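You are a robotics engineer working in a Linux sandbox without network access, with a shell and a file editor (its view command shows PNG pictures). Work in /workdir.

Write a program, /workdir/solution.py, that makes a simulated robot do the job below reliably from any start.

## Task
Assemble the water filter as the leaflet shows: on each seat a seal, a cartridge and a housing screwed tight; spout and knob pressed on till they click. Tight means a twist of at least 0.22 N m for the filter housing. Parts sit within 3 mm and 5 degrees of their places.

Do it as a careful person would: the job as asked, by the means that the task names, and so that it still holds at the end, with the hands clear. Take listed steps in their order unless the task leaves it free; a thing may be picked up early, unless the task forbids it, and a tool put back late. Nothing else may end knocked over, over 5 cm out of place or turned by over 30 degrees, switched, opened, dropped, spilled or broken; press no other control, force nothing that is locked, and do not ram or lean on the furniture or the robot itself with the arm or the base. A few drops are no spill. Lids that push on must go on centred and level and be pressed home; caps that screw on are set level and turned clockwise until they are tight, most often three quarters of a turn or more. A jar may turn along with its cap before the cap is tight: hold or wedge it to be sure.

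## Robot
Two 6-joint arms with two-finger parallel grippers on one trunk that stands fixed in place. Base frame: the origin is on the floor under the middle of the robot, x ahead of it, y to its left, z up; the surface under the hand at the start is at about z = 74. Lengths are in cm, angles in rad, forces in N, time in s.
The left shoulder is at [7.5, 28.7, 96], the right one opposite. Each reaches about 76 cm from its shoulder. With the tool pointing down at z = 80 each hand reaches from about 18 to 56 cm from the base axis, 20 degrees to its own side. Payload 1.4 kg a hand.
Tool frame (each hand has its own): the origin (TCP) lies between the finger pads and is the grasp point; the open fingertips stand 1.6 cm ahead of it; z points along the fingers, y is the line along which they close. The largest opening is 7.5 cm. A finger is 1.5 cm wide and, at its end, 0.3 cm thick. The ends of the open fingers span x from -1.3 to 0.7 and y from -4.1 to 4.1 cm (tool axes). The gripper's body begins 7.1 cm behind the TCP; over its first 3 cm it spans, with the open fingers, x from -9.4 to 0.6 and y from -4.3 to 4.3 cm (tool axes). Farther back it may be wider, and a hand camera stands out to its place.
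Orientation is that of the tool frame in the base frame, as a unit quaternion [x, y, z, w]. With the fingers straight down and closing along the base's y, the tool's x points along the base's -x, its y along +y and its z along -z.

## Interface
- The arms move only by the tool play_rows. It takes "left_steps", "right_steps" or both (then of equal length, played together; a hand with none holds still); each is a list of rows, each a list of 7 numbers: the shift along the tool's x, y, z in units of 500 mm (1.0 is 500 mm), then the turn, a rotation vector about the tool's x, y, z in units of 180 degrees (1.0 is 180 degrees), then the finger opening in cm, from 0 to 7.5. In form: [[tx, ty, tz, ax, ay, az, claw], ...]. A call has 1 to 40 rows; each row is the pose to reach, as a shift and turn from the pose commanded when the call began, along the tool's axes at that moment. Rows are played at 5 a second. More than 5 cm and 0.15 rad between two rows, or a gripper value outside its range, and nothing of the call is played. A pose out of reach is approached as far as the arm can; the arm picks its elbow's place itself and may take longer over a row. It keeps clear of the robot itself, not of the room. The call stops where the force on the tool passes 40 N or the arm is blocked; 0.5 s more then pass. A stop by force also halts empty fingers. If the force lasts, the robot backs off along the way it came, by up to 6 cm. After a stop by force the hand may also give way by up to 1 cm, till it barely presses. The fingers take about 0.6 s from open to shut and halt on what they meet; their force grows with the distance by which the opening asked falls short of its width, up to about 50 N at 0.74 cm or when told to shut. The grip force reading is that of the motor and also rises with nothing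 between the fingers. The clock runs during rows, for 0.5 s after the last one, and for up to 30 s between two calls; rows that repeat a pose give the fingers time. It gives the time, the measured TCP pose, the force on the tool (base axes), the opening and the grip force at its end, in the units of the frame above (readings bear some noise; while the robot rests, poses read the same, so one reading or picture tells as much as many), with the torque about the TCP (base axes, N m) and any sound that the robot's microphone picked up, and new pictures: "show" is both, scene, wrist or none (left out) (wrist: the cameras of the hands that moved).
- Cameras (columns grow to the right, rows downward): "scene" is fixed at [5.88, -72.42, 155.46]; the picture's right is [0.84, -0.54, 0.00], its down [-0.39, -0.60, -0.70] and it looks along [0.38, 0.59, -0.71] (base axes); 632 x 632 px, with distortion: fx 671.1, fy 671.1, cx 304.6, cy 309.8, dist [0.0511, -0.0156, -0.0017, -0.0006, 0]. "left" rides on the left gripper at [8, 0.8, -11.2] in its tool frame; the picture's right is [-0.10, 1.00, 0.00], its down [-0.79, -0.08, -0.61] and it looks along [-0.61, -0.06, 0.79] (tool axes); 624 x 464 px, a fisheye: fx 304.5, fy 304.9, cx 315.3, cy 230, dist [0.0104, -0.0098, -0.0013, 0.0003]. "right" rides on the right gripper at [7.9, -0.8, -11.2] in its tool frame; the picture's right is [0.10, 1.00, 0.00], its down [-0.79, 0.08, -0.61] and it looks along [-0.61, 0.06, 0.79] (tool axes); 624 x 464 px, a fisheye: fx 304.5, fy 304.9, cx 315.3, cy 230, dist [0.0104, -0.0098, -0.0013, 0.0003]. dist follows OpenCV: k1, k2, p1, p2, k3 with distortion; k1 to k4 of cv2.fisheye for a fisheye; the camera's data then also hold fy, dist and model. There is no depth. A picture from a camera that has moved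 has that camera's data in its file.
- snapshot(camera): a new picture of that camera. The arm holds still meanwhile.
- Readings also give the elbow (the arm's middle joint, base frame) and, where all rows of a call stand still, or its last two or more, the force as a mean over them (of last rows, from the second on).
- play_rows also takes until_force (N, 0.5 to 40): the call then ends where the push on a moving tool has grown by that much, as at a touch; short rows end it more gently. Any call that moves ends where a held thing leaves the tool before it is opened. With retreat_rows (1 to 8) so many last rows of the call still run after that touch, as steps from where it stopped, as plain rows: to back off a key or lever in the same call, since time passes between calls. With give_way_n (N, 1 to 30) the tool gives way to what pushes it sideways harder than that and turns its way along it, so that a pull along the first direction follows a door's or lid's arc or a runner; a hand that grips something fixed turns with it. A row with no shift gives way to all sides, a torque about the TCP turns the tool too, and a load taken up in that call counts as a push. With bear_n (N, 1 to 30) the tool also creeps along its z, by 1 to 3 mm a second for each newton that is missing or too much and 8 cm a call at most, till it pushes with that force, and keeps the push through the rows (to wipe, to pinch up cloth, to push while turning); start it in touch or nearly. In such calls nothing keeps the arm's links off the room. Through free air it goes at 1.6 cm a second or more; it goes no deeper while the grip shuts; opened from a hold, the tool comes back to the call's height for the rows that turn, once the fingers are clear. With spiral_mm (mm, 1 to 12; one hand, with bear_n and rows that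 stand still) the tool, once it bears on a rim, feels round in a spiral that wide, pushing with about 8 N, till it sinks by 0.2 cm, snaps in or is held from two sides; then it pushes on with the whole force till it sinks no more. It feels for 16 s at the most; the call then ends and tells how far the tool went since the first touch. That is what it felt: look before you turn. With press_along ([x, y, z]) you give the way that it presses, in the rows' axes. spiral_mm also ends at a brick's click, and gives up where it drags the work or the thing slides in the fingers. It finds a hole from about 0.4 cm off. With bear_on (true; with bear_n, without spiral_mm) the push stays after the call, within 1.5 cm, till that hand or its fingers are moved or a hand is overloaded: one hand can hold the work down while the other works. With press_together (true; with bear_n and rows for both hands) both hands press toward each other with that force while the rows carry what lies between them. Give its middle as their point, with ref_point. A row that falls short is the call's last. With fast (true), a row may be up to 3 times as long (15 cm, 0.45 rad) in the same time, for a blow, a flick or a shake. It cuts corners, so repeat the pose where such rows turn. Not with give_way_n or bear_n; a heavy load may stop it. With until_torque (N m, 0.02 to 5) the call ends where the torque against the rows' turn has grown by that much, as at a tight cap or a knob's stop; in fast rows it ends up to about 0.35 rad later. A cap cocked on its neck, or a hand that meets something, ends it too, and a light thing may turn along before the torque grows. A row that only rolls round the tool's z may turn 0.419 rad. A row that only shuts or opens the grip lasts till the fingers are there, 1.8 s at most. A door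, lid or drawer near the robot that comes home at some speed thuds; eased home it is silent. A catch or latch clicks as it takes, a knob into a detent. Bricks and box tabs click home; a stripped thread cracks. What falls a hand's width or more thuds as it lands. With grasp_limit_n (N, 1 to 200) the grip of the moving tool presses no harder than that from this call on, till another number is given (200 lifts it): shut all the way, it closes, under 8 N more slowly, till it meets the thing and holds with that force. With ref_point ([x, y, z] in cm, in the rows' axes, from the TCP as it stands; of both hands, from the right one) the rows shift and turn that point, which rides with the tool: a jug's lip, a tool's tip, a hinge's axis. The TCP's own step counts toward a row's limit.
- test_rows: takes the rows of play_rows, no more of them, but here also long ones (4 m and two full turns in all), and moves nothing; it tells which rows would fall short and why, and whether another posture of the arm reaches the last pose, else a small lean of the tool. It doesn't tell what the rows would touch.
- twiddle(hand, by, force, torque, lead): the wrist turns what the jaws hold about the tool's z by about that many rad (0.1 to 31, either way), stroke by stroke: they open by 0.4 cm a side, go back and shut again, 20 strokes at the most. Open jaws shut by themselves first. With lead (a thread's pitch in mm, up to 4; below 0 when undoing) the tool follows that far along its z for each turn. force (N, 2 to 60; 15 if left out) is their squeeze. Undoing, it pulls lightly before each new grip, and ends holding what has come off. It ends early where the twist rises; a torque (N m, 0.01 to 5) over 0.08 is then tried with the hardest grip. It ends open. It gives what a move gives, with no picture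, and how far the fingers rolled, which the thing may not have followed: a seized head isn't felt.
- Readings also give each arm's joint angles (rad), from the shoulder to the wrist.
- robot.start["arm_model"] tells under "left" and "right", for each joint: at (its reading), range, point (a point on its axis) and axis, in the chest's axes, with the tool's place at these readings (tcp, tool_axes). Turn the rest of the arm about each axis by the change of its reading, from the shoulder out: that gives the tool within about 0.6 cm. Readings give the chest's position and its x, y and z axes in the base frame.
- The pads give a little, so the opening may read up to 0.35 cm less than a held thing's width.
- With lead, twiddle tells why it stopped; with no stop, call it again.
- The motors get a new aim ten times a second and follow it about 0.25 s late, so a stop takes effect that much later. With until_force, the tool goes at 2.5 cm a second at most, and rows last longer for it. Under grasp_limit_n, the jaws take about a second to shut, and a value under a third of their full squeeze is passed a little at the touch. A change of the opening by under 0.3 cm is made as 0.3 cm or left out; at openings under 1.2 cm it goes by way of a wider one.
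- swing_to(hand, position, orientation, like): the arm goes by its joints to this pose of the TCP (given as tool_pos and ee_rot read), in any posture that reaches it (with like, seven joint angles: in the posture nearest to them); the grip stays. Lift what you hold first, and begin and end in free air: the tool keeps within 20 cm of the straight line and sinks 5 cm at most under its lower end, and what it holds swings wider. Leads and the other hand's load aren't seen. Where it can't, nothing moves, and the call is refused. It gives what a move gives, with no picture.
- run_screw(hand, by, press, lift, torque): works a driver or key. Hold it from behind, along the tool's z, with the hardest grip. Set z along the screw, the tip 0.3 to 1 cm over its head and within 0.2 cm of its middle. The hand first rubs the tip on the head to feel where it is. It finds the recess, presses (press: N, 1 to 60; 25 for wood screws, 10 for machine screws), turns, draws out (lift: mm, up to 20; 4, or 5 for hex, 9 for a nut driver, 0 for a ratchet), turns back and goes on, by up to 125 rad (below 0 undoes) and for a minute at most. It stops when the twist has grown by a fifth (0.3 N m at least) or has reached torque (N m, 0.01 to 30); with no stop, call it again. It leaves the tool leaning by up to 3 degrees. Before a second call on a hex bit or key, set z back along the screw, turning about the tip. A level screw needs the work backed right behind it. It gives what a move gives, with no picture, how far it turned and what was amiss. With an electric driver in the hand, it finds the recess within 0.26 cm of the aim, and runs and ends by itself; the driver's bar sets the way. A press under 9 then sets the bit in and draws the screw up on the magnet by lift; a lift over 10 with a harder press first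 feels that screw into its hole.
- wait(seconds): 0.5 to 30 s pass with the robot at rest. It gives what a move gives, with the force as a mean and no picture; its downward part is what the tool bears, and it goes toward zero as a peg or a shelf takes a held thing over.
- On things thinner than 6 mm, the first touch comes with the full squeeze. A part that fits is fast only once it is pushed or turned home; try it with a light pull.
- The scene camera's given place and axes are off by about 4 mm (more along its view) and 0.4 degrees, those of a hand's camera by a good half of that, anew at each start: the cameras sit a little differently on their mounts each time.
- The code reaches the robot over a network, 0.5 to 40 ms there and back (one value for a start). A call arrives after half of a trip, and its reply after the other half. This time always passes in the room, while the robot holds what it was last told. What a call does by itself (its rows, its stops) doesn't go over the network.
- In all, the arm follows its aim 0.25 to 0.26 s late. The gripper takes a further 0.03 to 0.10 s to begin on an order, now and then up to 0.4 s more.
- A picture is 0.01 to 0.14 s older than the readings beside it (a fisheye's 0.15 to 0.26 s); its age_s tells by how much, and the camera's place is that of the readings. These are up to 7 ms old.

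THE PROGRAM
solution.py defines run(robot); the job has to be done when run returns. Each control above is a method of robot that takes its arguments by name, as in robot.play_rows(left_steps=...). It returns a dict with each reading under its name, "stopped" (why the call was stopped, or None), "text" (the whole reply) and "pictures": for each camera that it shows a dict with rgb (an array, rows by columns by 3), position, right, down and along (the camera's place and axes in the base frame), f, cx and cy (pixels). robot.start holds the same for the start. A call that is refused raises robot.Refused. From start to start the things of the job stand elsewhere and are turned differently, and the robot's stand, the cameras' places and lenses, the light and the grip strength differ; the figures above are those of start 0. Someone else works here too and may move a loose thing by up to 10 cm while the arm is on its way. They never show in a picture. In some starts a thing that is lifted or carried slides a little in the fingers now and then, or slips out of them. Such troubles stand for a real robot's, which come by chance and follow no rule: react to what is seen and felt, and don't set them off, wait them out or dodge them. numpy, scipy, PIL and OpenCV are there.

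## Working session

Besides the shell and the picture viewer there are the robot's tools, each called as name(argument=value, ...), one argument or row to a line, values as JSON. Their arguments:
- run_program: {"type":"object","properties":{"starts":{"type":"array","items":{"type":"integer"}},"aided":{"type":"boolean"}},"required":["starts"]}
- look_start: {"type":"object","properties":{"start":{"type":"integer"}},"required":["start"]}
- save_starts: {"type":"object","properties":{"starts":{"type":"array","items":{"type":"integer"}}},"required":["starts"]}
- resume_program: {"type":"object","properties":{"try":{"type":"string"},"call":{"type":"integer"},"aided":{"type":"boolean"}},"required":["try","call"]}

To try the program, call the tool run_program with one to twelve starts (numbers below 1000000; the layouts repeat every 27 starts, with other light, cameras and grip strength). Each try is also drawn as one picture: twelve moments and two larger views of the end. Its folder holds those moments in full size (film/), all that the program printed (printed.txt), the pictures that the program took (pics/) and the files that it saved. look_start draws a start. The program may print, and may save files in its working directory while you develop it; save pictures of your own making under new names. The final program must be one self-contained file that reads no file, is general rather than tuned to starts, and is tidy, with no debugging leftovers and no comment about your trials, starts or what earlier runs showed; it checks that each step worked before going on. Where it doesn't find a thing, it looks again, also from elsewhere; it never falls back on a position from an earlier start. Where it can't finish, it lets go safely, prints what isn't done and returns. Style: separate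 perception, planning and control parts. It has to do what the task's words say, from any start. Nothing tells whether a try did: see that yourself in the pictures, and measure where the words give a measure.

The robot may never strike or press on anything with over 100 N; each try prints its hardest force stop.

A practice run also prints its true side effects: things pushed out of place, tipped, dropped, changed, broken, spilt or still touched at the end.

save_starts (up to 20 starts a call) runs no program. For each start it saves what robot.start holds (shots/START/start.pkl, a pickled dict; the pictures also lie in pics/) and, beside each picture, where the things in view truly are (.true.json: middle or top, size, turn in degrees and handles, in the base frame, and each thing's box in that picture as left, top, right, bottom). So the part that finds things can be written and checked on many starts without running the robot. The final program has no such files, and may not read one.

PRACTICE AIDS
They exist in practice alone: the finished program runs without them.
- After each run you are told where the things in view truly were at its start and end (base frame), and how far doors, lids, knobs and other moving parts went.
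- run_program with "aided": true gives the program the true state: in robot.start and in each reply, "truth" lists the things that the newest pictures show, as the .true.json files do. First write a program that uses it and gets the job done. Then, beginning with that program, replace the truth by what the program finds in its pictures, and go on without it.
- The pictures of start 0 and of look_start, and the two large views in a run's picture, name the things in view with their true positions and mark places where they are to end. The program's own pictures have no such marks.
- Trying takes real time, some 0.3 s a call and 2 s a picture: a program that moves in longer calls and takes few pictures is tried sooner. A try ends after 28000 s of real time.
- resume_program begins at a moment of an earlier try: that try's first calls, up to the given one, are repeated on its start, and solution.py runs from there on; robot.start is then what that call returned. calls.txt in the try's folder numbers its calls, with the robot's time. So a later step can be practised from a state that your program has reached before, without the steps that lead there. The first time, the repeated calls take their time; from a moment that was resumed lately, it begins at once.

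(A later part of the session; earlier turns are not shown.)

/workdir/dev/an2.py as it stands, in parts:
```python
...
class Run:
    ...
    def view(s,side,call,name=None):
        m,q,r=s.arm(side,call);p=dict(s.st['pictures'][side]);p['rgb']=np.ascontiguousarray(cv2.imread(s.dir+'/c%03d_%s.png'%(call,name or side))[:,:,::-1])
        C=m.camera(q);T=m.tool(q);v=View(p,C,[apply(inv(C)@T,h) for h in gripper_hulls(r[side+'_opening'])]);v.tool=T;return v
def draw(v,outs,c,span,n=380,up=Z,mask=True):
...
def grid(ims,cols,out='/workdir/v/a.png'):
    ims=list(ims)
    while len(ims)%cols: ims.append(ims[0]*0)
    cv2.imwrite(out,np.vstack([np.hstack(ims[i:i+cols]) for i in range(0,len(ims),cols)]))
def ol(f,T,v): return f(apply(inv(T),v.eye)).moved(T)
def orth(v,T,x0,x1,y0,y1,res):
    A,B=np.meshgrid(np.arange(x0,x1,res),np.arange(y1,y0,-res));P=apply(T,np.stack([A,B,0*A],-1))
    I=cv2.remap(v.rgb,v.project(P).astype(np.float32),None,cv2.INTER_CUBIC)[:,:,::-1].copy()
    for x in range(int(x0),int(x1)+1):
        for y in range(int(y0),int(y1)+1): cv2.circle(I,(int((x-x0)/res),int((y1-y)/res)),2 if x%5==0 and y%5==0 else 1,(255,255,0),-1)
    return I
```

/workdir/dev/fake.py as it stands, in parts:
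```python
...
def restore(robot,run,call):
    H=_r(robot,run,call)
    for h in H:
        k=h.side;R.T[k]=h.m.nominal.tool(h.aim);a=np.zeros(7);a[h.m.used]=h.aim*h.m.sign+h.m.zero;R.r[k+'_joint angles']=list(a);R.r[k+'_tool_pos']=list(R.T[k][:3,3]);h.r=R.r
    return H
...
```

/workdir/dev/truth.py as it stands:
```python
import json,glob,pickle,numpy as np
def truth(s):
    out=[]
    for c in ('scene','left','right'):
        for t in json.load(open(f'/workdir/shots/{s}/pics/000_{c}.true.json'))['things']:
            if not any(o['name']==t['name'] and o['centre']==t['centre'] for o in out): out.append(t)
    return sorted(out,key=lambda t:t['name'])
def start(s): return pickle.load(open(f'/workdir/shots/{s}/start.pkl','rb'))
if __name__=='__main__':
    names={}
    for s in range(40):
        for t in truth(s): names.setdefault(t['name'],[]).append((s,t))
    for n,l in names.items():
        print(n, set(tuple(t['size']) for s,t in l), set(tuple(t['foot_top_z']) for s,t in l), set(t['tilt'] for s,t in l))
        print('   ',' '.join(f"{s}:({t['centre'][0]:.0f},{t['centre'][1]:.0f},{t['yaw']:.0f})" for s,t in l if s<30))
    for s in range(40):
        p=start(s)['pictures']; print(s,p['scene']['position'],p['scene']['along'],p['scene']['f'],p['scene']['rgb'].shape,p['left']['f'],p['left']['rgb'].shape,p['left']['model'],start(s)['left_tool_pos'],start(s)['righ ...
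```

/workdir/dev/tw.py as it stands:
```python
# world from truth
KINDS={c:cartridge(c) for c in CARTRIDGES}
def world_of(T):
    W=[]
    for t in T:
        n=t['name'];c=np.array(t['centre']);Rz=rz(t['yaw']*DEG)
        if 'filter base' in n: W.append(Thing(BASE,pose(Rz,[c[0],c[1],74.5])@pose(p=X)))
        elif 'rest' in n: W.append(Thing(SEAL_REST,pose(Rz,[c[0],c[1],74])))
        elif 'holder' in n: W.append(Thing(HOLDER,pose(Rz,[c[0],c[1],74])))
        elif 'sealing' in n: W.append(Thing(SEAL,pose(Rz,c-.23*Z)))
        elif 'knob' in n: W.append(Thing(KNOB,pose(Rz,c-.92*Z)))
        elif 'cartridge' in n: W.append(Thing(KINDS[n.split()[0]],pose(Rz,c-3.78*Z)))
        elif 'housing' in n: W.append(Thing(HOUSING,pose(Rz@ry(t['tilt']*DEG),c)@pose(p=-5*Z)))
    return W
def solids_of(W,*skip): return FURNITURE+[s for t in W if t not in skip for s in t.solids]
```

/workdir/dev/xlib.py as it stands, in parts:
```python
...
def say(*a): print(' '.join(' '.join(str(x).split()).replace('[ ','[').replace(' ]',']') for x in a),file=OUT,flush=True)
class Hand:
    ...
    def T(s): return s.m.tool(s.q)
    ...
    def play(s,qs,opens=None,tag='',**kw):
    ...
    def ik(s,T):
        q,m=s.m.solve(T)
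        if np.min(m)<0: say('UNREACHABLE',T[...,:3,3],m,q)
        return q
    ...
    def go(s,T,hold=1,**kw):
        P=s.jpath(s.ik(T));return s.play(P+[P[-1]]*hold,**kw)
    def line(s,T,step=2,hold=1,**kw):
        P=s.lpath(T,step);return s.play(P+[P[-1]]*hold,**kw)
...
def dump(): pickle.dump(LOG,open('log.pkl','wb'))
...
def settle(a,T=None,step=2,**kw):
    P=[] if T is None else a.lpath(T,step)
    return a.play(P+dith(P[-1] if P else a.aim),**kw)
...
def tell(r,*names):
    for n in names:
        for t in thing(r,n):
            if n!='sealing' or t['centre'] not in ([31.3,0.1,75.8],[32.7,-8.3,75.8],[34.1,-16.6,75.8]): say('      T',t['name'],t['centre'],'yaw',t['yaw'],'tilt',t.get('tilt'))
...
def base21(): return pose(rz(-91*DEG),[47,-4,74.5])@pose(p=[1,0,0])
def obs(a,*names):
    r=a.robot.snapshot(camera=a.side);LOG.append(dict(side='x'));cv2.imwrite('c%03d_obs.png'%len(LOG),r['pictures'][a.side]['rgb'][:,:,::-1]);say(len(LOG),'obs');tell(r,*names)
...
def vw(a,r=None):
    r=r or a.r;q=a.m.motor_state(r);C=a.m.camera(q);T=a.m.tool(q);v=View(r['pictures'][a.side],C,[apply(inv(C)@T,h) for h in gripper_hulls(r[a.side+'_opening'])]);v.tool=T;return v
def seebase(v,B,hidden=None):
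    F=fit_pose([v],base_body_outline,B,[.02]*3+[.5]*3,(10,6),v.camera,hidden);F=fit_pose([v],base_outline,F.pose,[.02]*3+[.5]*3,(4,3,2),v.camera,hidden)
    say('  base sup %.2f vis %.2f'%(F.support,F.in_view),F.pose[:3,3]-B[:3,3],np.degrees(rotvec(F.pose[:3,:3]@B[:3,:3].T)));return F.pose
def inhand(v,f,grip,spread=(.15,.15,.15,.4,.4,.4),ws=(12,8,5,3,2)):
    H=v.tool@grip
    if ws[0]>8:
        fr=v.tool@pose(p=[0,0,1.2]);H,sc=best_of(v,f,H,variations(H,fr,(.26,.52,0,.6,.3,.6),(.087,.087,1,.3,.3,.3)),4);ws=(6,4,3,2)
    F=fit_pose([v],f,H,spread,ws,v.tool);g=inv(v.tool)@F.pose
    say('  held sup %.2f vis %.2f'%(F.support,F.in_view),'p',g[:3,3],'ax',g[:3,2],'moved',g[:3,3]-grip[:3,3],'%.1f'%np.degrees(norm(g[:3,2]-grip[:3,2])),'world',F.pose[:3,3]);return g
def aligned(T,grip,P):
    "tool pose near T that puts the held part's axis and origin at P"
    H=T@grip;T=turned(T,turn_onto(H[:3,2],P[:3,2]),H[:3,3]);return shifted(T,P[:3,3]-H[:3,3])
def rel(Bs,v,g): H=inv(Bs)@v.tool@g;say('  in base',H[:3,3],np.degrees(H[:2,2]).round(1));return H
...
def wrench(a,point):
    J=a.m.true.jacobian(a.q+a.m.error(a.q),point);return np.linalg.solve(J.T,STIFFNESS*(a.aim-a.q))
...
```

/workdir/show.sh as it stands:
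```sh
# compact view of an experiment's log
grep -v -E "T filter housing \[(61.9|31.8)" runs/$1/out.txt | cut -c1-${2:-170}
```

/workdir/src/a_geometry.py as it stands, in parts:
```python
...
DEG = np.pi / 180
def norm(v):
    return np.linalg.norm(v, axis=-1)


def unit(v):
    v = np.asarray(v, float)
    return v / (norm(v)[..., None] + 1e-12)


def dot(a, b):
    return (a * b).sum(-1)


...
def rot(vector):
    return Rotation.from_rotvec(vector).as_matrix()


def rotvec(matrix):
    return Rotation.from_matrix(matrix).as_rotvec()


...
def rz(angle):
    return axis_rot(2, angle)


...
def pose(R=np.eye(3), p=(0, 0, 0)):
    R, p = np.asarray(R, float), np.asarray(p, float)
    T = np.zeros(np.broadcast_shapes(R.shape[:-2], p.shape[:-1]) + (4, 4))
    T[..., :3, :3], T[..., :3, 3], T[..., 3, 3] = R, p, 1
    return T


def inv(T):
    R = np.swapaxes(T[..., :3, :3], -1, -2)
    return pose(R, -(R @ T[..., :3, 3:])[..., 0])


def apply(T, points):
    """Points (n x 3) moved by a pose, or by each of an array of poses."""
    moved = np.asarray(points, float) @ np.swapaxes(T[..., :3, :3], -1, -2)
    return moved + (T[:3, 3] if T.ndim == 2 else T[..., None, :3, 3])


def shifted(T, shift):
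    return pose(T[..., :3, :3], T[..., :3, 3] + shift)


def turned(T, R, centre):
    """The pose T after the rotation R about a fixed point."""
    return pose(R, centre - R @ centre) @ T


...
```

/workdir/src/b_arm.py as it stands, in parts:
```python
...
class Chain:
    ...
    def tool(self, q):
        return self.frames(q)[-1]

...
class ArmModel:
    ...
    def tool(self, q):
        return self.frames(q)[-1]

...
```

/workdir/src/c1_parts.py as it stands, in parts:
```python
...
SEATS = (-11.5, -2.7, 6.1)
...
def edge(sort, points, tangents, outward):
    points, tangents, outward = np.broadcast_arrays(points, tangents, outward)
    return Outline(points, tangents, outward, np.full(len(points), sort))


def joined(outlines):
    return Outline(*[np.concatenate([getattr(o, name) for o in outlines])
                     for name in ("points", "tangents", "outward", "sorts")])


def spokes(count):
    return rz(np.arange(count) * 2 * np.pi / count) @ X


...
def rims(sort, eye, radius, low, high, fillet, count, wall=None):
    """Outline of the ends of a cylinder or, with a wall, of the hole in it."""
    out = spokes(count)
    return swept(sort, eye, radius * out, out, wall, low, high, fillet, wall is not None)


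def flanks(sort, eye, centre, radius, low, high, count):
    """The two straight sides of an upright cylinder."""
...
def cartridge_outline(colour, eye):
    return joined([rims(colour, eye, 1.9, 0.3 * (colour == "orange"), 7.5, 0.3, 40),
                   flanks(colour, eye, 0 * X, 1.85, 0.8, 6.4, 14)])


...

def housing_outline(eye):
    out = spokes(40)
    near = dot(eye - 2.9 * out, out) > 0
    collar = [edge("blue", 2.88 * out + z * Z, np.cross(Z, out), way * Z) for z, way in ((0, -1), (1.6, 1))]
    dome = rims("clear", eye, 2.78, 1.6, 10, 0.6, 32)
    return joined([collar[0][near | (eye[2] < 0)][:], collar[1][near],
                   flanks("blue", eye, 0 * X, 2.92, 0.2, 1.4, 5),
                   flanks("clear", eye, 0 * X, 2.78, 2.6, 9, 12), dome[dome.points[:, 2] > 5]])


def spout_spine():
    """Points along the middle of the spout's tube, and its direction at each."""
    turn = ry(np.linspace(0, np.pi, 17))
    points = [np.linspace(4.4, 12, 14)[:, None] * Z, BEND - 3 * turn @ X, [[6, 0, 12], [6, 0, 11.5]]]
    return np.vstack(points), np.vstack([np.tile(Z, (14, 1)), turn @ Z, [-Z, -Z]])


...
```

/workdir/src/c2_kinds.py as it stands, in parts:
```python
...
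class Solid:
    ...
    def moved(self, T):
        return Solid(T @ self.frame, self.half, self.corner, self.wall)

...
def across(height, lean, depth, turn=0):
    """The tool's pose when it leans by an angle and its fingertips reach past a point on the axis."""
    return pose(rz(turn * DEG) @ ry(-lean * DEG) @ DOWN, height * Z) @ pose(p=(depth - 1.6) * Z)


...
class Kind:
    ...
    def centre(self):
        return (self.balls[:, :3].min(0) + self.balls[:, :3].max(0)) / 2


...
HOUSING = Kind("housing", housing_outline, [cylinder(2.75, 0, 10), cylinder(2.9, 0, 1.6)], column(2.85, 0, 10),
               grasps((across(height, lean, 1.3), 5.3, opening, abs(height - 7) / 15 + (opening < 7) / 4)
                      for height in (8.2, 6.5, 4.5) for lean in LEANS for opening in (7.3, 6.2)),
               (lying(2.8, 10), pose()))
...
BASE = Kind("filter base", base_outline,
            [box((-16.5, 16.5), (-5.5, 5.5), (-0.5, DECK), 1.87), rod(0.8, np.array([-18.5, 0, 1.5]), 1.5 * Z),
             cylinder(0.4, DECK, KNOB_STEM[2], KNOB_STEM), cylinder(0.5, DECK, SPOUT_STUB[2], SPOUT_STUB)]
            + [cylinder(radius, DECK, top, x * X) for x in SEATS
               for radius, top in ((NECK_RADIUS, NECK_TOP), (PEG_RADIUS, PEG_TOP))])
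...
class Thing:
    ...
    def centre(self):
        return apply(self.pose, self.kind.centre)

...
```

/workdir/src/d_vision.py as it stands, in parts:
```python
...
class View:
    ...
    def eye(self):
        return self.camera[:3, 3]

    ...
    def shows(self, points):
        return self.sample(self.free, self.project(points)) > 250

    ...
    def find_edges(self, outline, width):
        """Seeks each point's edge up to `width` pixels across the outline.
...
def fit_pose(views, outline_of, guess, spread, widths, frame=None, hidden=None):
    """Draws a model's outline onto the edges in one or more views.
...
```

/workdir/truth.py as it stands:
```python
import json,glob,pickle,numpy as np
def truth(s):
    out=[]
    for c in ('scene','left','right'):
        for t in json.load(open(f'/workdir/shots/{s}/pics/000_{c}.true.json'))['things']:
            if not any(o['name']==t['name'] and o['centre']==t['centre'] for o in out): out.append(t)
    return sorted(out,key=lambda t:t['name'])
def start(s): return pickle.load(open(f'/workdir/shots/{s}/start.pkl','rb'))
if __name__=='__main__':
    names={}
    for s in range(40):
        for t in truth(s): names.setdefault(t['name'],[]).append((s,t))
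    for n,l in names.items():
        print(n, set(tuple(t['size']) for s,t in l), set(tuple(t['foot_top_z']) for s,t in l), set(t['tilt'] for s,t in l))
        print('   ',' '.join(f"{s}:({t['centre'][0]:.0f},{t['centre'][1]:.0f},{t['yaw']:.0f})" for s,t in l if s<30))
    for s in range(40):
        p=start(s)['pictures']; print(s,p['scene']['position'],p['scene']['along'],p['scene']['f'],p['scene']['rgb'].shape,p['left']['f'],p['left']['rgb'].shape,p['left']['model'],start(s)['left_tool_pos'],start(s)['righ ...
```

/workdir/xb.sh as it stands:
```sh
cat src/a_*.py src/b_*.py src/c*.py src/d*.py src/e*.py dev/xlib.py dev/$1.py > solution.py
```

View /workdir/v/a.png

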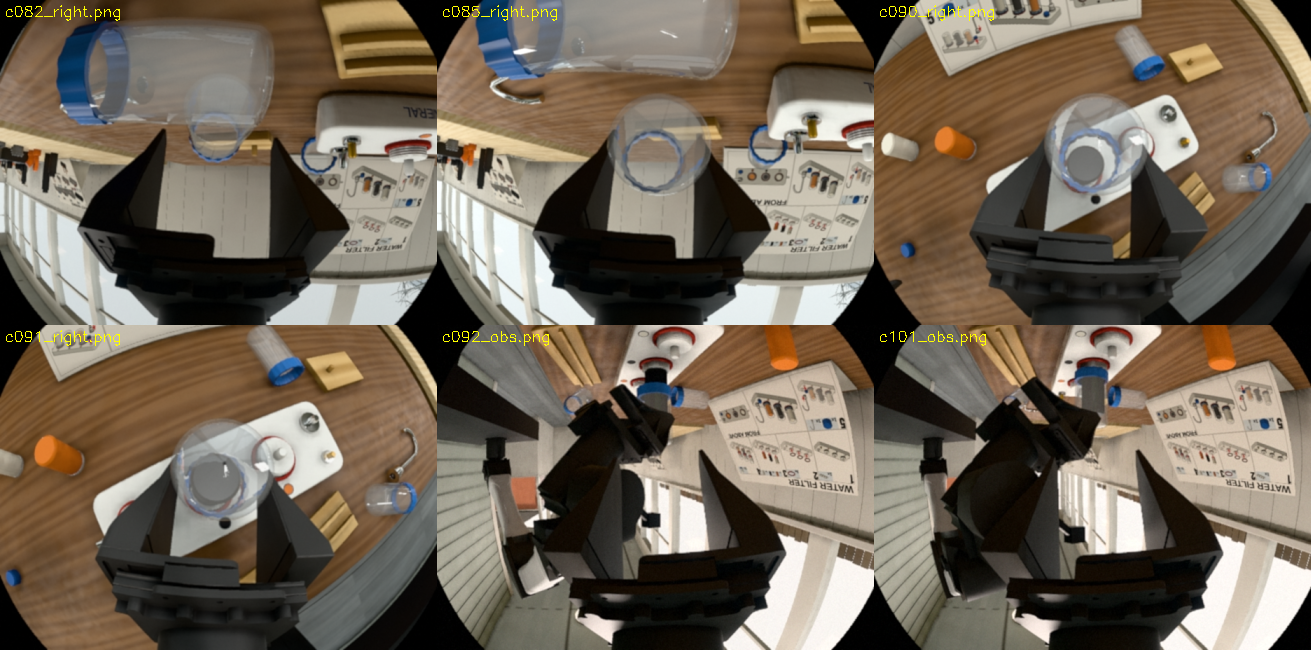

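```bash
cd /workdir && cat > dev/hv2.py <<'E'
exec(open('/workdir/dev/an2.py').read());exec(open('/workdir/dev/tw.py').read())
W=world_of(truth(21));H=[t for t in W if t.kind is HOUSING];B=[t for t in W if t.kind is BASE][0].pose
R=Run('015_start21');R2=Run('012_start21');ims=[]
def side(v,T,res=.025):
    e=apply(inv(T),v.eye);a=np.arctan2(e[1],e[0]);F=T@pose(rz(a))@pose(np.c_[Z,-Y,X]);return orth(v,F,-1,11.5,-4,4,res)
def seeb(v):
    F=fit_pose([v],base_body_outline,B,[.02]*3+[.5]*3,(10,6),v.camera);F=fit_pose([v],base_outline,F.pose,[.02]*3+[.5]*3,(4,3,2),v.camera);print(F.support,F.in_view,F.pose[:3,3]-B[:3,3]);return F.pose@inv(B)
ims.append(side(R.view('right',82),H[1].pose))
ims.append(side(R2.view('right',22),H[1].pose))
ims.append(side(R2.view('right',23),H[1].pose))
ims.append(side(R2.view('right',24),H[2].pose))
v=R.view('left',101,'obs');ims.append(side(v,seeb(v)@pose(p=[46.8,-2.8,79.1])))
v=R.view('right',100);ims.append(draw(v,[],[46.8,-2.8,80],10,500,X,False)[90:410])
grid(ims,2)
E
python3 dev/hv2.py
```

```text
0.4189723320158103 0.863481228668942 [ 0.16 -0.12 -0.63]
```

View /workdir/v/a.png

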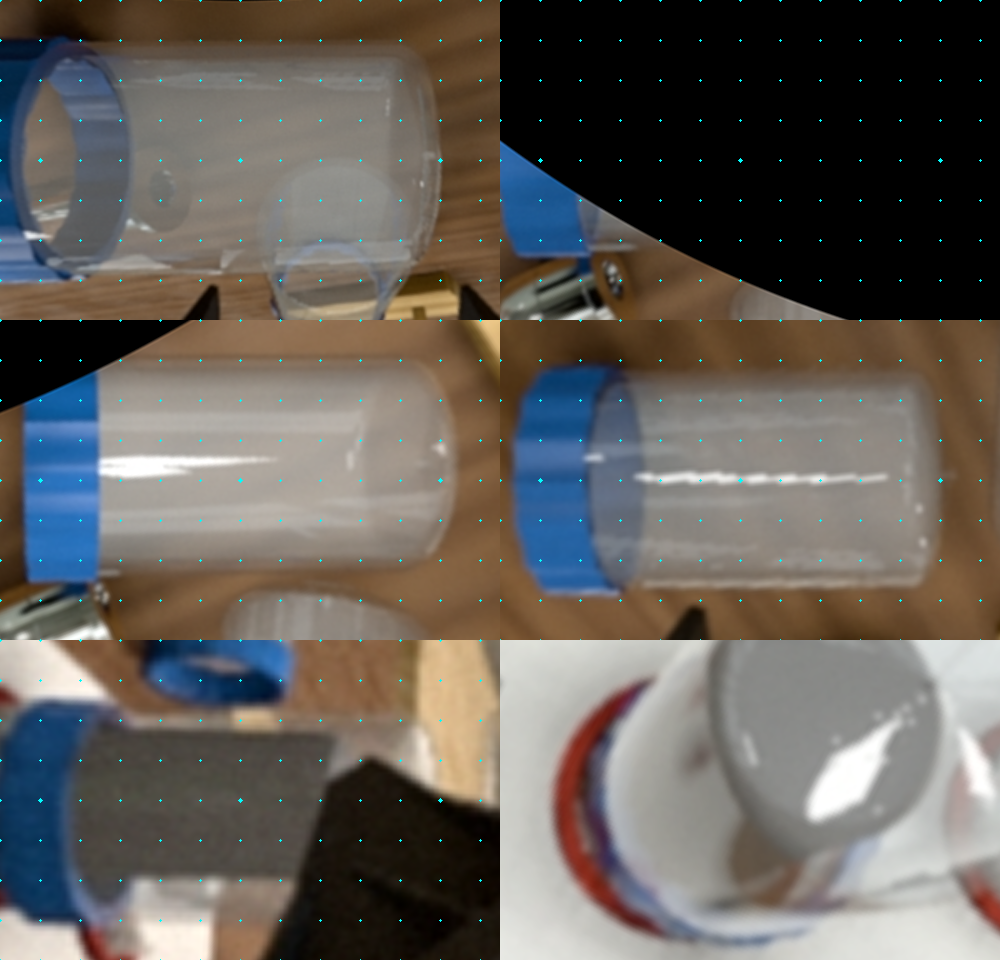

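```bash
cd /workdir && cat > dev/dims.py <<'E'
exec(open('/workdir/dev/an2.py').read());exec(open('/workdir/dev/tw.py').read())
W=world_of(truth(21));H=[t for t in W if t.kind is HOUSING];B=[t for t in W if t.kind is BASE][0].pose
def seeb(v):
    F=fit_pose([v],base_body_outline,B,[.02]*3+[.5]*3,(10,6),v.camera);F=fit_pose([v],base_outline,F.pose,[.02]*3+[.5]*3,(4,3,2,2),v.camera);return F
def offs(v,o,w=3):
    vis,found,pl=v.find_edges(o,w);rays=o.points-v.eye;n=unit(np.cross(o.tangents,rays));n*=np.sign(dot(n,o.outward))[:,None]
    d=-dot(pl,rays)/dot(pl,n);d=d[found&vis];return '%d/%d %+.3f(%.3f)'%(len(d),vis.sum(),np.median(d) if len(d) else 0,np.std(d) if len(d) else 0)
if __name__=='__main__':
  R=Run('014_start21')
  for c in (46,48,56,67,78):
    v=R.view('left',c);F=seeb(v);print(c,'base %.2f %.2f'%(F.support,F.in_view))
    for x in SEATS:
        P=F.pose@pose(p=[x,0,3.1]);f=fit_pose([v],seal_outline,P,[.001]*3+[.2,.2,.001],(4,3,2),P);o=ol(seal_outline,f.pose,v)
        if f.support>.35: print('  seal %.2f'%f.support,(inv(P)@f.pose)[:3,3],'outer',offs(v,o[:48]),'inner',offs(v,o[48:]))
    if c==78:
        P=F.pose@pose(p=[-2.7,0,4.6]);g=partial(cartridge_outline,'black');f=fit_pose([v],g,P,[.001]*3+[.02,.02,.001],(4,3,2),P);o=ol(g,f.pose,v)
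        print('  cart',f.support,(inv(P)@f.pose)[:3,3],'top',offs(v,o[:40][o.points[:40,2]>82]),'bot',offs(v,o[:40][o.points[:40,2]<82]),'fl',offs(v,o[40:54]),offs(v,o[54:]))
  R=Run('012_start21')
  for side,cs in (('left',(16,17,18,19)),('right',(21,22,23,24,25,26,27))):
    for c in cs:
        v=R.view(side,c)
        for t in W:
            if t.kind.outline is None or t.kind is BASE or not v.shows(t.centre[None])[0] or norm(v.eye-t.centre)>30: continue
            f=fit_pose([v],t.kind.outline,t.pose,[.001,.001,.02,.4,.4,.001],(10,6,4,3,2),pose(p=t.centre))
            if f.in_view<.8: continue
            o=ol(t.kind.outline,f.pose,v);z=apply(inv(f.pose),o.points)[:,2];fl=abs(o.tangents@f.pose[:3,2])>.9;h=t.kind.centre[2]
            print(c,t.kind.name[:9],'%.0f %.2f'%(norm(v.eye-t.centre),f.support),(f.pose-t.pose)[:2,3],*[s[:2]+n+' '+offs(v,o[m&(o.sorts==s)]) for s in set(o.sorts) for n,m in (('F',fl),('B',~fl&(z<.8*h/max(1,h/1.))),('T',~fl&(z>=.8*h/max(1,h/1.)))) if (m&(o.sorts==s)).sum()>2])
E
python3 dev/dims.py
```

```text
46 base 0.87 0.88
  seal 0.65 [-0.04 -0.07  0.  ] outer 45/48 +0.007(0.030) inner 30/40 +0.004(0.126)
  seal 0.62 [-0.   -0.01 -0.  ] outer 35/48 +0.007(0.029) inner 28/40 +0.020(0.118)
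48 base 0.53 0.41
56 base 0.75 0.52
67 base 0.72 0.74
  seal 0.61 [-0.04 -0.02 -0.  ] outer 33/48 +0.020(0.021) inner 29/40 +0.037(0.107)
  seal 0.61 [ 0.03 -0.06 -0.  ] outer 32/48 +0.010(0.021) inner 30/40 +0.027(0.133)
78 base 0.74 0.82
  seal 0.49 [-0.04 -0.   -0.  ] outer 22/36 +0.006(0.037) inner 23/35 +0.005(0.125)
  seal 0.65 [-0.03 -0.05 -0.  ] outer 37/48 +0.012(0.068) inner 27/40 +0.004(0.104)
  seal 0.64 [ 0.03 -0.09 -0.  ] outer 35/48 +0.003(0.096) inner 28/40 +0.010(0.113)
  cart 0.7647058823529411 [ 0.02 -0.01  0.  ] top 22/22 -0.002(0.063) bot 17/18 +0.074(0.091) fl 14/14 +0.001(0.011) 14/14 -0.046(0.010)
16 black car 19 0.59 [-0.55 -0.3 ] blF 28/28 -0.031(0.042) blB 18/18 +0.000(0.021) blT 22/22 -0.079(0.063)
16 knob 25 0.15 [ 0.05 -0.2 ] blF 1/12 +0.285(0.000) blB 0/19 +0.000(0.000) blT 16/21 +0.074(0.121)
17 black car 19 0.66 [-0.33 -0.62] blF 28/28 -0.041(0.024) blB 18/18 +0.000(0.026) blT 22/22 -0.086(0.038)
17 knob 24 0.83 [-0.38 -0.51] blF 12/12 +0.006(0.008) blB 19/19 -0.025(0.021) blT 21/21 -0.063(0.025)
18 orange ca 19 0.65 [-0.45 -0.24] orF 28/28 -0.025(0.020) orB 18/18 -0.001(0.048) orT 20/22 -0.127(0.156)
18 white car 25 0.89 [-0.76 -0.38] whF 28/28 -0.024(0.022) whB 19/19 +0.006(0.047) whT 9/9 -0.084(0.028)
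19 orange ca 26 0.76 [ 0.45 -0.21] orF 28/28 +0.008(0.025) orB 19/19 -0.038(0.041) orT 21/21 -0.094(0.050)
19 white car 28 0.80 [0.31 0.03] whF 28/28 +0.034(0.022) whB 19/19 -0.005(0.081) whT 13/13 +0.105(0.035)
21 housing 24 0.57 [-0.66 -0.13] clF 16/24 -0.036(0.125) clT 5/14 -0.313(0.039) blF 10/10 -0.080(0.113) blB 32/40 +0.007(0.058) blT 19/19 -0.007(0.079)
23 housing 19 0.50 [-0.26 -0.13] clF 20/24 -0.008(0.125) clT 2/14 -0.217(0.055) blF 5/5 -0.242(0.145) blB 11/12 -0.006(0.065) blT 15/15 -0.003(0.080)
23 housing 24 0.29 [ 0.3  -0.28] clF 24/24 -0.044(0.147) clT 17/17 -0.009(0.090) blF 10/10 -0.153(0.103) blB 8/18 -0.347(0.034) blT 1/18 +0.329(0.000)
23 seal 30 0.90 [-0.63 -0.14] reB 43/43 +0.016(0.043) reT 39/39 +0.010(0.066)
23 seal 25 0.93 [-0.57 -0.13] reB 43/43 +0.012(0.033) reT 45/45 -0.015(0.057)
24 housing 22 0.51 [-0.2  -0.11] clF 16/24 -0.022(0.111) clT 5/13 -0.132(0.256) blF 10/10 -0.097(0.107) blB 31/40 -0.007(0.063) blT 18/18 -0.004(0.064)
24 housing 22 0.49 [-0.29  0.29] clF 22/22 -0.070(0.088) clT 12/17 -0.248(0.055) blF 10/10 -0.083(0.107) blB 19/19 -0.012(0.064) blT 15/19 +0.019(0.073)
25 housing 24 0.30 [-0.33  0.  ] clF 22/24 -0.131(0.108) clT 5/12 -0.296(0.081) blF 10/10 -0.099(0.091) blB 34/40 +0.008(0.147) blT 18/18 -0.172(0.067)
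26 housing 21 0.35 [-0.46 -0.  ] clF 21/24 -0.076(0.087) clT 13/15 -0.070(0.185) blF 10/10 -0.116(0.045) blB 35/40 -0.151(0.114) blT 18/18 -0.007(0.046)
```

```bash
cd /workdir && python3 - <<'E'
p='src/c1_parts.py';s=open(p).read()
a=s.index('def housing_outline');b=s.index('def spout_spine')
s=s[:a]+'''def housing_outline(eye):
    out = spokes(40)
    near = dot(eye - 2.8 * out, out) > 0
    mouth, shoulder = [edge("blue", 2.76 * out + z * Z, np.cross(Z, out), way * Z) for z, way in ((0, -1), (1.6, 1))]
    dome = rims("clear", eye, 2.66, 1.6, 10, 0.8, 32)
    return joined([mouth[near | (eye[2] < 0)], shoulder[near], flanks("blue", eye, 0 * X, 2.79, 0.2, 1.4, 5),
                   flanks("clear", eye, 0 * X, 2.66, 2.6, 8.8, 12), dome[dome.points[:, 2] > 5]])


'''+s[b:]
s=s.replace('''flanks(colour, eye, 0 * X, 1.85, 0.8, 6.4, 14)''','''flanks(colour, eye, 0 * X, 1.84, 0.8, 6.4, 14)''')
open(p,'w').write(s)
E
python3 dev/dims.py | grep housing
cat > dev/x11.py <<'E'
def run(robot):
  try:
    B=base21();L,R=restore(robot,'015_start21',101);f=housing_outline
    P=pose(p=[46.8,-2.8,79.1+.25]);G=lambda P,az:P@pose(rz(az*DEG))@across(7.5,45,1.3)
    az=60
    R.line(shifted(R.m.tool(R.aim),6*Z));R.go(shifted(G(P,az)@pose(p=-4.5*Z),4*Z),opens=7.3);settle(R,G(P,az)@pose(p=-4.5*Z),show='wrist',tag='pre');v=vw(R);Bs=seebase(v,B)
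    F=fit_pose([v],f,P,[.01,.01,.01,.5,.5,.3],(8,5,3,2));say('h',apply(inv(Bs),F.pose[:3,3]),F.support);P=F.pose
    settle(R,G(P,az),1,tag='at',show='wrist');R.play([R.aim]*2,0,grasp_limit_n=30,tag='grip');gr=inv(R.T)@P
    T=G(P,az);at=lambda Bs,z:aligned(T,gr,Bs@pose(p=[-2.7,0,z]))
    for z in (5.4,5.0,4.5,4.0,3.4):
        r=settle(R,at(Bs,z),.5,show='wrist',tag='down');v=vw(R);Bs=seebase(v,B);gr=inhand(v,f,gr,(.03,.03,.03,.2,.2,.2),ws=(6,4,3,2));rel(Bs,v,gr);tell(r,'housing');say('  W',wrench(R,R.T[:3,3]))
    obs(L)
    T=R.m.tool(R.aim);c=apply(Bs,[-2.7,0,5])
    for k in range(1,5):
        Ts=[turned(T,rz(-(20*(k-1)+i*5)*DEG),c) for i in (1,2,3,4,4)]
        r=R.play(R.ik(np.array(Ts)),tag='turn',show='wrist');tell(r,'housing');say('  W',wrench(R,R.T[:3,3]))
    obs(L)
  finally: dump()
E
sh xb.sh x11 && python3 dev/fake.py 21 && grep -c UNREACH /tmp/fake/out.txt
```

```text
21 housing 24 0.58 [-0.75 -0.03] clF 24/24 -0.066(0.105) clT 14/14 -0.283(0.067) blF 10/10 +0.030(0.034) blB 33/40 +0.034(0.054) blT 19/19 +0.010(0.016)
23 housing 19 0.63 [-0.39 -0.07] clF 24/24 -0.052(0.087) clT 7/15 -0.257(0.071) blF 5/5 -0.030(0.019) blB 12/12 +0.008(0.009) blT 14/14 +0.007(0.011)
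23 housing 24 0.61 [-0.57  0.14] clF 24/24 -0.021(0.076) clT 5/17 -0.289(0.038) blF 10/10 +0.061(0.045) blB 18/18 +0.043(0.031) blT 17/18 +0.031(0.069)
24 housing 22 0.66 [-0.29 -0.02] clF 23/24 -0.039(0.092) clT 12/12 -0.248(0.084) blF 10/10 +0.026(0.033) blB 32/40 +0.010(0.035) blT 19/19 +0.011(0.020)
24 housing 22 0.74 [-0.33  0.19] clF 22/23 +0.012(0.023) clT 13/17 -0.255(0.048) blF 10/10 +0.024(0.026) blB 19/19 +0.000(0.018) blT 17/19 +0.009(0.057)
25 housing 24 0.63 [-0.45 -0.11] clF 24/24 +0.007(0.084) clT 6/13 -0.205(0.103) blF 10/10 +0.030(0.014) blB 35/40 +0.010(0.095) blT 18/18 -0.028(0.035)
26 housing 21 0.60 [-0.31 -0.05] clF 24/24 -0.100(0.089) clT 14/15 -0.084(0.143) blF 10/10 +0.005(0.009) blB 36/40 +0.009(0.065) blT 18/18 -0.015(0.037)
fake ok 31.2 14
0
```

resume_program(
  try="015_start21",
  call=101,
  aided=true,
)

```text
start 21: the program ran to its end; ended at 275 s after 16 calls; force stops 0; side effects: wf housing2 is still touched; picture: runs/016_start21/film.png
truly, at the start (base frame, cm): water filter base middle [47.0, -4.0, 77.3], turned -91.0 degrees; sealing ring middle [31.3, 0.1, 75.8], turned -81.0 degrees; white sediment cartridge middle [65.9, 25.4, 77.8], turned -91.0 degrees; sealing ring middle [32.7, -8.3, 75.8], turned -81.0 degrees; black carbon cartridge middle [42.5, 34.4, 77.8], turned 146.0 degrees; sealing ring middle [34.1, -16.6, 75.8], turned -81.0 degrees; orange mineral cartridge middle [59.8, 13.4, 77.8], turned -134.0 degrees; filter housing middle [61.9, -21.1, 76.8], turned -3.0 degrees; filter housing middle [31.8, -28.5, 76.8], turned 63.0 degrees; filter housing middle [40.7, -30.1, 76.8], turned 152.0 degrees; swivel spout middle [36.2, -41.3, 75.0], turned -3.0 degrees; tap knob middle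 [49.2, 34.9, 74.9], turned -170.0 degrees; seal rest middle [32.7, -8.3, 74.8], turned -81.0 degrees; spout holder middle [56.5, -34.0, 75.5], turned -90.0 degrees
truly, at the end (base frame, cm): water filter base middle [47.0, -4.0, 77.3], turned -91.0 degrees; sealing ring middle [47.1, 6.6, 77.8], turned -79.0 degrees; white sediment cartridge middle [65.9, 25.4, 77.8], turned -91.0 degrees; sealing ring middle [47.0, -2.2, 77.8], turned -83.0 degrees; black carbon cartridge middle [47.0, -2.4, 82.9], turned 94.0 degrees; sealing ring middle [46.8, -11.1, 77.8], turned -48.0 degrees; orange mineral cartridge middle [59.8, 13.4, 77.8], turned -134.0 degrees; filter housing middle [61.9, -21.1, 76.8], turned -3.0 degrees; filter housing middle [31.8, -28.5, 76.8], turned 63.0 degrees; filter housing middle [47.0, -2.3, 83.8], turned 71.0 degrees; swivel spout middle [36.2, -41.3, 75.0], turned -3.0 degrees; seal rest middle [32.6, -8.3, 74.8], turned -80.0 degrees; spout holder middle [56.5, -34.0, 75.5], turned -90.0 degrees; leaflet middle [83.2, -9.4, 87.3], turned -97.0 degrees
```

```bash
cd /workdir && sh show.sh 016_start21
```

```text
102  r t244.0 5 p [43.4 0.11 95.26] dr [-2.2 1.2 0.] dp [-0.16 -0.46 -0.79] F [0.3 0.9 -1.2] [-0.08 0.02 0.02] o 6.95 0.1  
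103  r t248.9 22 p [45.2 -5.77 94.03] dr [-0.5 0.1 0.2] dp [0.1 -0.02 -0.2] F [2. 0.5 -0.1] [-0.05 0. -0.03] o 7.25 0.1  
104 pre r t251.5 10 p [45.11 -5.76 90.23] dr [-0.2 0.2 0.1] dp [0.02 -0.02 -0.01] F [-0.3 -0.1 0.] [-0.02 0. 0.01] o 7.25 0.0  
base sup 0.64 vis 0.57 [0.01 -0.01 -0.02] [-0.08 -0.03 -0.42]
h [-2.2 -0.15 4.91] 0.3488372093023256
105 at r t254.7 13 p [46.71 -3.08 86.99] dr [-0.2 0.1 0.2] dp [-0.07 -0.1 -0.1] F [-2.5 -0.6 -0.1] [-0.01 -0.01 0.01] o 7.25 0.1  
106 grip r t256.4 2 p [46.64 -3.04 87.09] dr [-0. 0.3 0.3] dp [-0.15 -0.06 -0.01] F [-1. -0.3 -0.] [0.01 -0.05 -0.05] o 5.54 29.1  
107 down r t259.0 10 p [46.55 -2.87 87.1] dr [-0.6 0.6 0.2] dp [-0.24 -0.32 -0.46] F [-2.9 -1.8 -0.7] [0.13 -0.17 -0.04] o 5.54 28.9  
base sup 0.58 vis 0.57 [-0.04 0.19 -0.] [0.03 -0.2 -0.28]
held sup 0.37 vis 0.85 p [5.16 -0.08 5.84] ax [-0.7 0. -0.72] moved [-0.02 0.05 0.13] 0.5 world [46.73 -2.6 79.32]
in base [-2.21 -0.24 4.82] [-0.3 0.7]
T filter housing [47.0, -2.3, 83.8] yaw 151.0 tilt 0
W [0.78 1.29 1.1 -0.26 0.22 -0.05]
108 down r t261.3 9 p [46.52 -2.82 87.09] dr [-0.3 0.7 -0.2] dp [-0.18 -0.39 -0.18] F [-1.1 -0.9 -0.8] [0.06 -0.06 -0.03] o 5.54 28.8  
base sup 0.60 vis 0.57 [-0.07 0.22 -0.02] [0.06 -0.13 -0.23]
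held sup 0.34 vis 0.86 p [5.13 -0.1 5.96] ax [-0.69 0.01 -0.72] moved [-0.03 -0.02 0.12] 0.4 world [46.77 -2.47 79.24]
in base [-2.3 -0.19 4.75] [-0.1 0.3]
T filter housing [47.0, -2.3, 83.8] yaw 150.0 tilt 0
W [1.67 2.51 0.04 -0.43 0.28 -0.]
109 down r t263.7 9 p [46.52 -2.8 87.05] dr [-0.3 0.4 -0.3] dp [-0.15 -0.36 0.22] F [0.2 -1.8 1.6] [-0.11 0.04 0.01] o 5.54 29.2  
base sup 0.59 vis 0.58 [-0.07 0.23 -0.05] [0.02 -0.17 -0.29]
held sup 0.35 vis 0.86 p [5.11 -0.1 6.02] ax [-0.69 0.01 -0.72] moved [-0.02 -0. 0.06] 0.2 world [46.78 -2.45 79.17]
in base [-2.32 -0.18 4.72] [-0.2 0.3]
T filter housing [47.0, -2.3, 83.8] yaw 150.0 tilt 0
W [2.45 2.41 -2.06 -0.14 0.23 0.07]
110 down r t266.1 9 p [46.51 -2.75 87.02] dr [-0.1 0.2 -0.3] dp [-0.15 -0.29 0.69] F [-4.2 -3.4 2.6] [0.04 -0.17 -0.03] o 5.54 28.9  
base sup 0.59 vis 0.58 [-0.06 0.3 -0.09] [0.01 -0.31 -0.07]
held sup 0.36 vis 0.86 p [5.12 -0.1 6.04] ax [-0.69 0.01 -0.72] moved [0. -0.01 0.02] 0.0 world [46.79 -2.37 79.12]
in base [-2.33 -0.15 4.71] [-0.1 0.3]
T filter housing [47.0, -2.3, 83.8] yaw 150.0 tilt 0
W [3.99 3.13 -4.14 -0.07 0.31 0.14]
111 down r t268.7 10 p [46.51 -2.75 86.98] dr [0.1 0.2 -0.3] dp [-0.11 -0.35 1.28] F [-3.3 -4.2 7.4] [-0.16 0.07 -0.04] o 5.54 29.0  
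base sup 0.57 vis 0.57 [-0.07 0.29 -0.13] [0.02 -0.24 -0.14]
held sup 0.36 vis 0.86 p [5.15 -0.1 6.01] ax [-0.7 0.01 -0.72] moved [0.03 -0. -0.03] 0.4 world [46.78 -2.38 79.08]
in base [-2.33 -0.16 4.7] [-0.3 0.3]
T filter housing [47.0, -2.3, 83.8] yaw 150.0 tilt 0
W [2.72 3.62 -7.85 0.4 -0.37 -0.14]
112 obs
113 turn r t270.3 5 p [46.34 -2.63 86.95] dr [-0. 0.4 0.7] dp [-0.16 -0.36 1.26] F [-6.6 -4.9 9.] [-0.13 -0.23 0.04] o 5.54 28.9  
T filter housing [47.0, -2.3, 83.8] yaw 131.0 tilt 0
W [1.43 4.11 -9.05 0.34 -1.01 -0.45]
114 turn r t271.9 5 p [46.16 -2.41 86.98] dr [0.1 0.1 -0.1] dp [-0.28 -0.3 1.29] F [-6.7 -5.3 6.6] [0.11 0.12 0.] o 5.54 28.6  
T filter housing [47.0, -2.3, 83.8] yaw 111.0 tilt 0
W [6.96 5.82 -7.9 -0.5 0.14 -0.2]
115 turn r t273.4 5 p [46.22 -2.27 87.03] dr [0.1 -0.2 -0.5] dp [-0.22 -0.33 1.34] F [-5.7 -2.9 6.8] [0.25 -0.13 -0.01] o 5.54 28.5  
T filter housing [47.0, -2.3, 83.8] yaw 90.0 tilt 0
W [6.29 5.25 -6.82 -0.71 0.19 -0.26]
116 turn r t275.0 5 p [46.26 -2.01 87.03] dr [-0. -0.2 0.3] dp [-0.23 -0.24 1.34] F [-5.1 -4.6 5.2] [0.29 0.09 0.02] o 5.54 29.1  
T filter housing [47.0, -2.3, 83.8] yaw 71.0 tilt 0
W [6.73 7.42 -4.61 -1.35 0.93 -1.05]
117 obs
```

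```bash
cd /workdir && cat > dev/hv3.py <<'E'
__name__='x';exec(open('/workdir/dev/dims.py').read())
R=Run('016_start21');ims=[]
for side,c,n in (('right',104,None),('right',108,None),('left',112,'obs')):
    v=R.view(side,c,n);F=seeb(v);P=F.pose@pose(p=[-2.7,0,4.3]) if c>104 else F.pose@inv(B)@pose(p=[46.8,-2.8,79.1])
    ims.append(draw(v,[ol(housing_outline,P,v),ol(base_outline,F.pose,v)],apply(P,4*Z),15,440,Z))
    ims.append(draw(v,[ol(housing_outline,P,v)],apply(P,.8*Z),8,440,Z))
grid(ims[::2]+ims[1::2],3)
E
python3 dev/hv3.py
```

```text
(no output)
```

View /workdir/v/a.png

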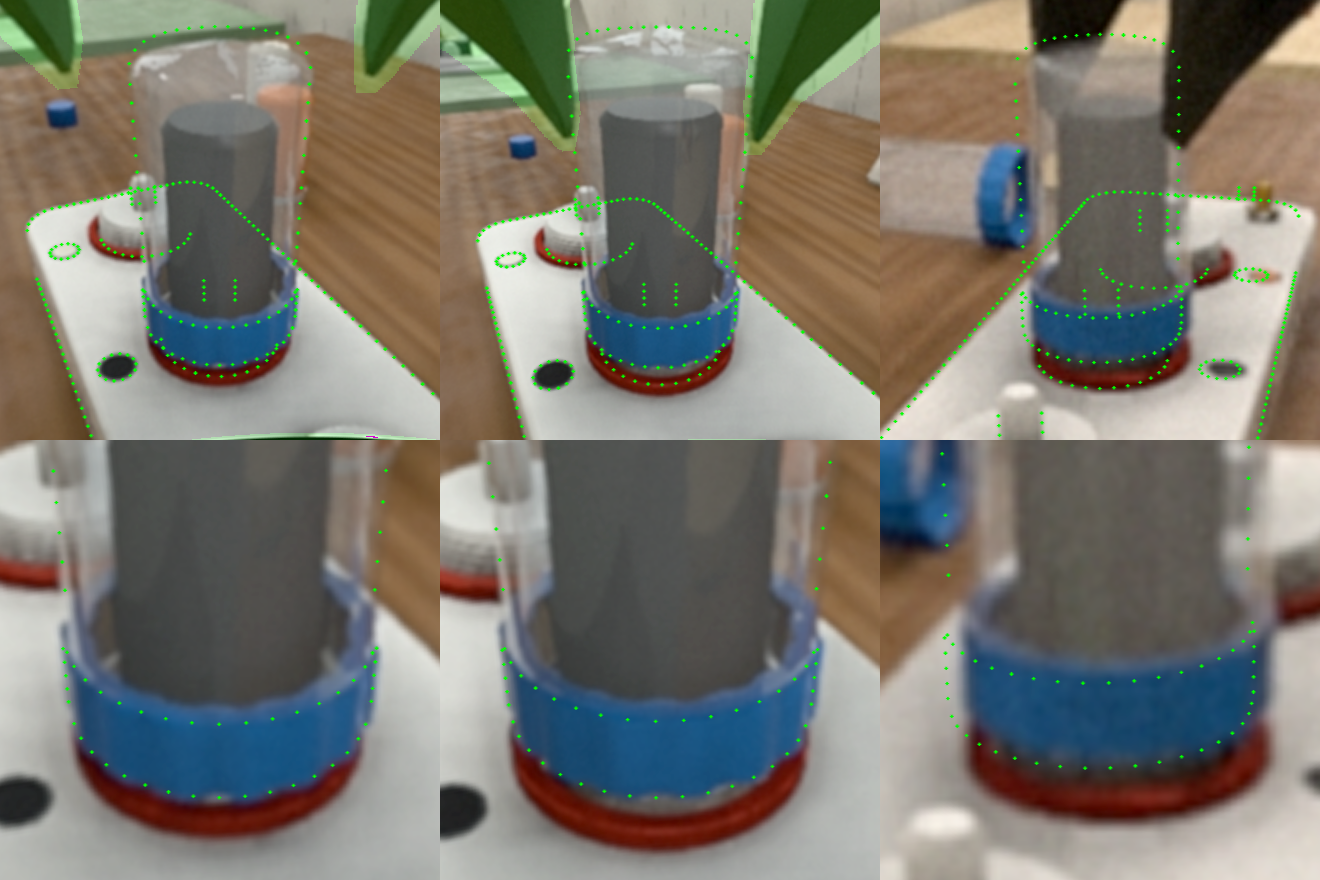

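```bash
cd /workdir && cat > dev/hv4.py <<'E'
__name__='x';exec(open('/workdir/dev/dims.py').read())
from scipy.optimize import least_squares
def mk(p):
    h,ri,rc,rm,rb,rt,top,fil=p
    def f(eye):
        out=spokes(40);near=dot(eye-2.8*out,out)>0
        mouth=edge('blue',rm*out,np.cross(Z,out),-Z)
        sh=edge('blue',(ri if eye[2]>h else rm)*out+h*Z,np.cross(Z,out),Z)
        dome=rims('clear',eye,rt,1.6,top,fil,32)
        return joined([mouth[near|(eye[2]<0)],sh[near],flanks('blue',eye,0*X,rc,.2,1.4,5),flanks('clear',eye,0*X,rb,2.6,5,6),flanks('clear',eye,0*X,rt,5.5,8.5,6),dome[dome.points[:,2]>5]])
    return f
V=[]
R=Run('016_start21')
for side,c,n in (('right',107,None),('right',113,None),('right',115,None),('right',116,None)):
    v=R.view(side,c,n);F=seeb(v);V.append((v,F.pose@pose(p=[-2.7,0,4.3]),[.003]*3+[.04]*3))
R=Run('012_start21')
for c in (21,23,24,25,26):
    v=R.view('right',c)
    for t in H:
        if v.shows(t.centre[None])[0] and norm(v.eye-t.centre)<30: V.append((v,t.pose,[.01,.01,.02,.4,.4,.2]))
R=Run('015_start21');V.append((R.view('right',82),H[1].pose,[.01,.01,.02,.4,.4,.2]))
p=np.array([1.7,2.45,2.79,2.76,2.66,2.62,9.8,.8])
for it in range(5):
    f=mk(p);D=[]
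    for v,P,sp in V:
        F=fit_pose([v],f,P,sp,(8,5,4,3),pose(p=apply(P,5*Z)));o=ol(f,F.pose,v);vis,found,pl=v.find_edges(o,4);D.append((v,F.pose,found&vis,pl,np.array(sp),P))
        if it==4: print('%.2f'%F.support,apply(F.pose,5*Z)-apply(P,5*Z),apply(inv(P),v.eye)[2].round())
    def res(x):
        f=mk(x[:8]);r=[]
        for i,(v,T,m,pl,sp,P) in enumerate(D):
            y=x[8+6*i:14+6*i];c=apply(T,5*Z);T2=shifted(turned(T,rot(y[:3]),c),y[3:]);o=f(apply(inv(T),v.eye))
            if len(o.points)!=len(m): r.append(np.zeros(m.sum()+6));continue
            o=o.moved(T2);r+=[(dot(pl,o.points-v.eye)*v.f/norm(o.points-v.eye))[m],np.r_[rotvec(T2[:3,:3]@P[:3,:3].T),apply(T2,5*Z)-apply(P,5*Z)]/sp]
        return np.concatenate(r+[(x[:8]-p)/.2])
    p=least_squares(res,np.r_[p,np.zeros(6*len(D))],loss='cauchy',f_scale=.7,max_nfev=8).x[:8];print(p)
E
python3 dev/hv4.py
```

```text
[1.63 2.33 2.83 2.8  2.61 2.59 9.72 0.63]
[1.63 2.33 2.84 2.8  2.61 2.58 9.7  0.61]
[1.62 2.33 2.84 2.8  2.6  2.58 9.67 0.59]
[1.62 2.33 2.84 2.8  2.6  2.59 9.67 0.57]
0.50 [ 0.02 -0.02  0.01] 11.0
0.58 [ 0.   -0.01  0.  ] 11.0
0.66 [-0.02  0.   -0.01] 11.0
0.54 [-0.02  0.01 -0.02] 11.0
0.94 [-0.79 -0.04 -0.1 ] -6.0
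0.49 [-0.31  0.05 -0.1 ] 8.0
0.94 [-0.44 -0.08 -0.16] 1.0
0.48 [-0.19 -0.15 -0.01] 19.0
0.90 [-0.34  0.04 -0.14] -5.0
0.46 [-0.22  0.09  0.09] 8.0
0.66 [-0.27  0.04 -0.18] -13.0
0.73 [-0.25 -0.08 -0.12] -8.0
0.44 [-0.48  0.13  0.23] 7.0
[1.62 2.34 2.84 2.81 2.6  2.58 9.68 0.56]
```

```bash
cd /workdir && python3 - <<'E'
p='src/c1_parts.py';s=open(p).read()
a=s.index('def housing_outline');b=s.index('def spout_spine')
s=s[:a]+'''def housing_outline(eye):
    out = spokes(40)
    near = dot(eye - 2.8 * out, out) > 0
    mouth = edge("blue", 2.81 * out, np.cross(Z, out), -Z)
    shoulder = edge("blue", (2.34 if eye[2] > 1.6 else 2.81) * out + 1.6 * Z, np.cross(Z, out), Z)
    dome = rims("clear", eye, 2.59, 1.6, 9.7, 0.55, 24)
    return joined([mouth[near | (eye[2] < 0)], shoulder[near], flanks("blue", eye, 0 * X, 2.83, 0.2, 1.4, 5),
                   flanks("clear", eye, 0 * X, 2.6, 2.8, 8.8, 10), dome[dome.points[:, 2] > 5]])


'''+s[b:]
open(p,'w').write(s)
E
cat >> dev/an2.py <<'E'
def drawfit(v,f,T,c,span,n=330,up=Z,w=3):
    o=ol(f,T,v);vis,found,pl=v.find_edges(o,w);rays=o.points-v.eye;nn=unit(np.cross(o.tangents,rays));d=-dot(pl,rays)/dot(pl,nn);P=o.points+nn*d[:,None]
    I=draw(v,[o.points[vis]],c,span,n,up);J=draw(v,[P[vis&found]],c,span,n,up);K=draw(v,[],c,span,n,up)
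    m=(J!=K).any(2);I[m]=(0,0,255);return I
E
cat > dev/hv5.py <<'E'
__name__='x';exec(open('/workdir/dev/dims.py').read())
V=[];f=housing_outline
R=Run('016_start21')
for side,c,n in (('right',107,None),('right',116,None)):
    v=R.view(side,c,n);F=seeb(v);V.append((v,F.pose@pose(p=[-2.7,0,4.3]),[.05]*3+[.4]*3))
R=Run('012_start21')
for c in (23,24,26):
    v=R.view('right',c)
    for t in H:
        if v.shows(t.centre[None])[0] and norm(v.eye-t.centre)<30: V.append((v,t.pose,[.01,.01,.02,.4,.4,.2]))
R=Run('015_start21');V.append((R.view('right',82),H[1].pose,[.01,.01,.02,.4,.4,.2]))
ims=[]
for v,P,sp in V:
    F=fit_pose([v],f,P,sp,(8,5,4,3),pose(p=apply(P,5*Z)));print('%.2f'%F.support,apply(F.pose,0*Z)-apply(P,0*Z),np.degrees(F.pose[:3,2]-P[:3,2]));ims.append(drawfit(v,f,F.pose,apply(P,5*Z),14,330,P[:3,2]))
grid(ims,4)
E
python3 dev/hv5.py
```

```text
0.64 [ 0.15  0.07 -0.18] [-0.6   2.56 -0.06]
0.51 [-0.02  0.03 -0.02] [-0.41 -1.35 -0.02]
0.95 [-0.4  -0.09 -0.13] [-0.33  0.17 -0.5 ]
0.58 [-0.32 -0.08  0.09] [-0.04 -0.08  0.04]
0.90 [-0.29  0.02 -0.14] [-0.58  0.29 -0.3 ]
0.44 [-0.28  0.08  0.07] [-0.27 -0.51  0.23]
0.70 [-0.24 -0.08 -0.18] [-0.01 -0.03  0.65]
0.57 [-0.38 -0.    0.19] [-0.52  0.26 -0.37]
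```

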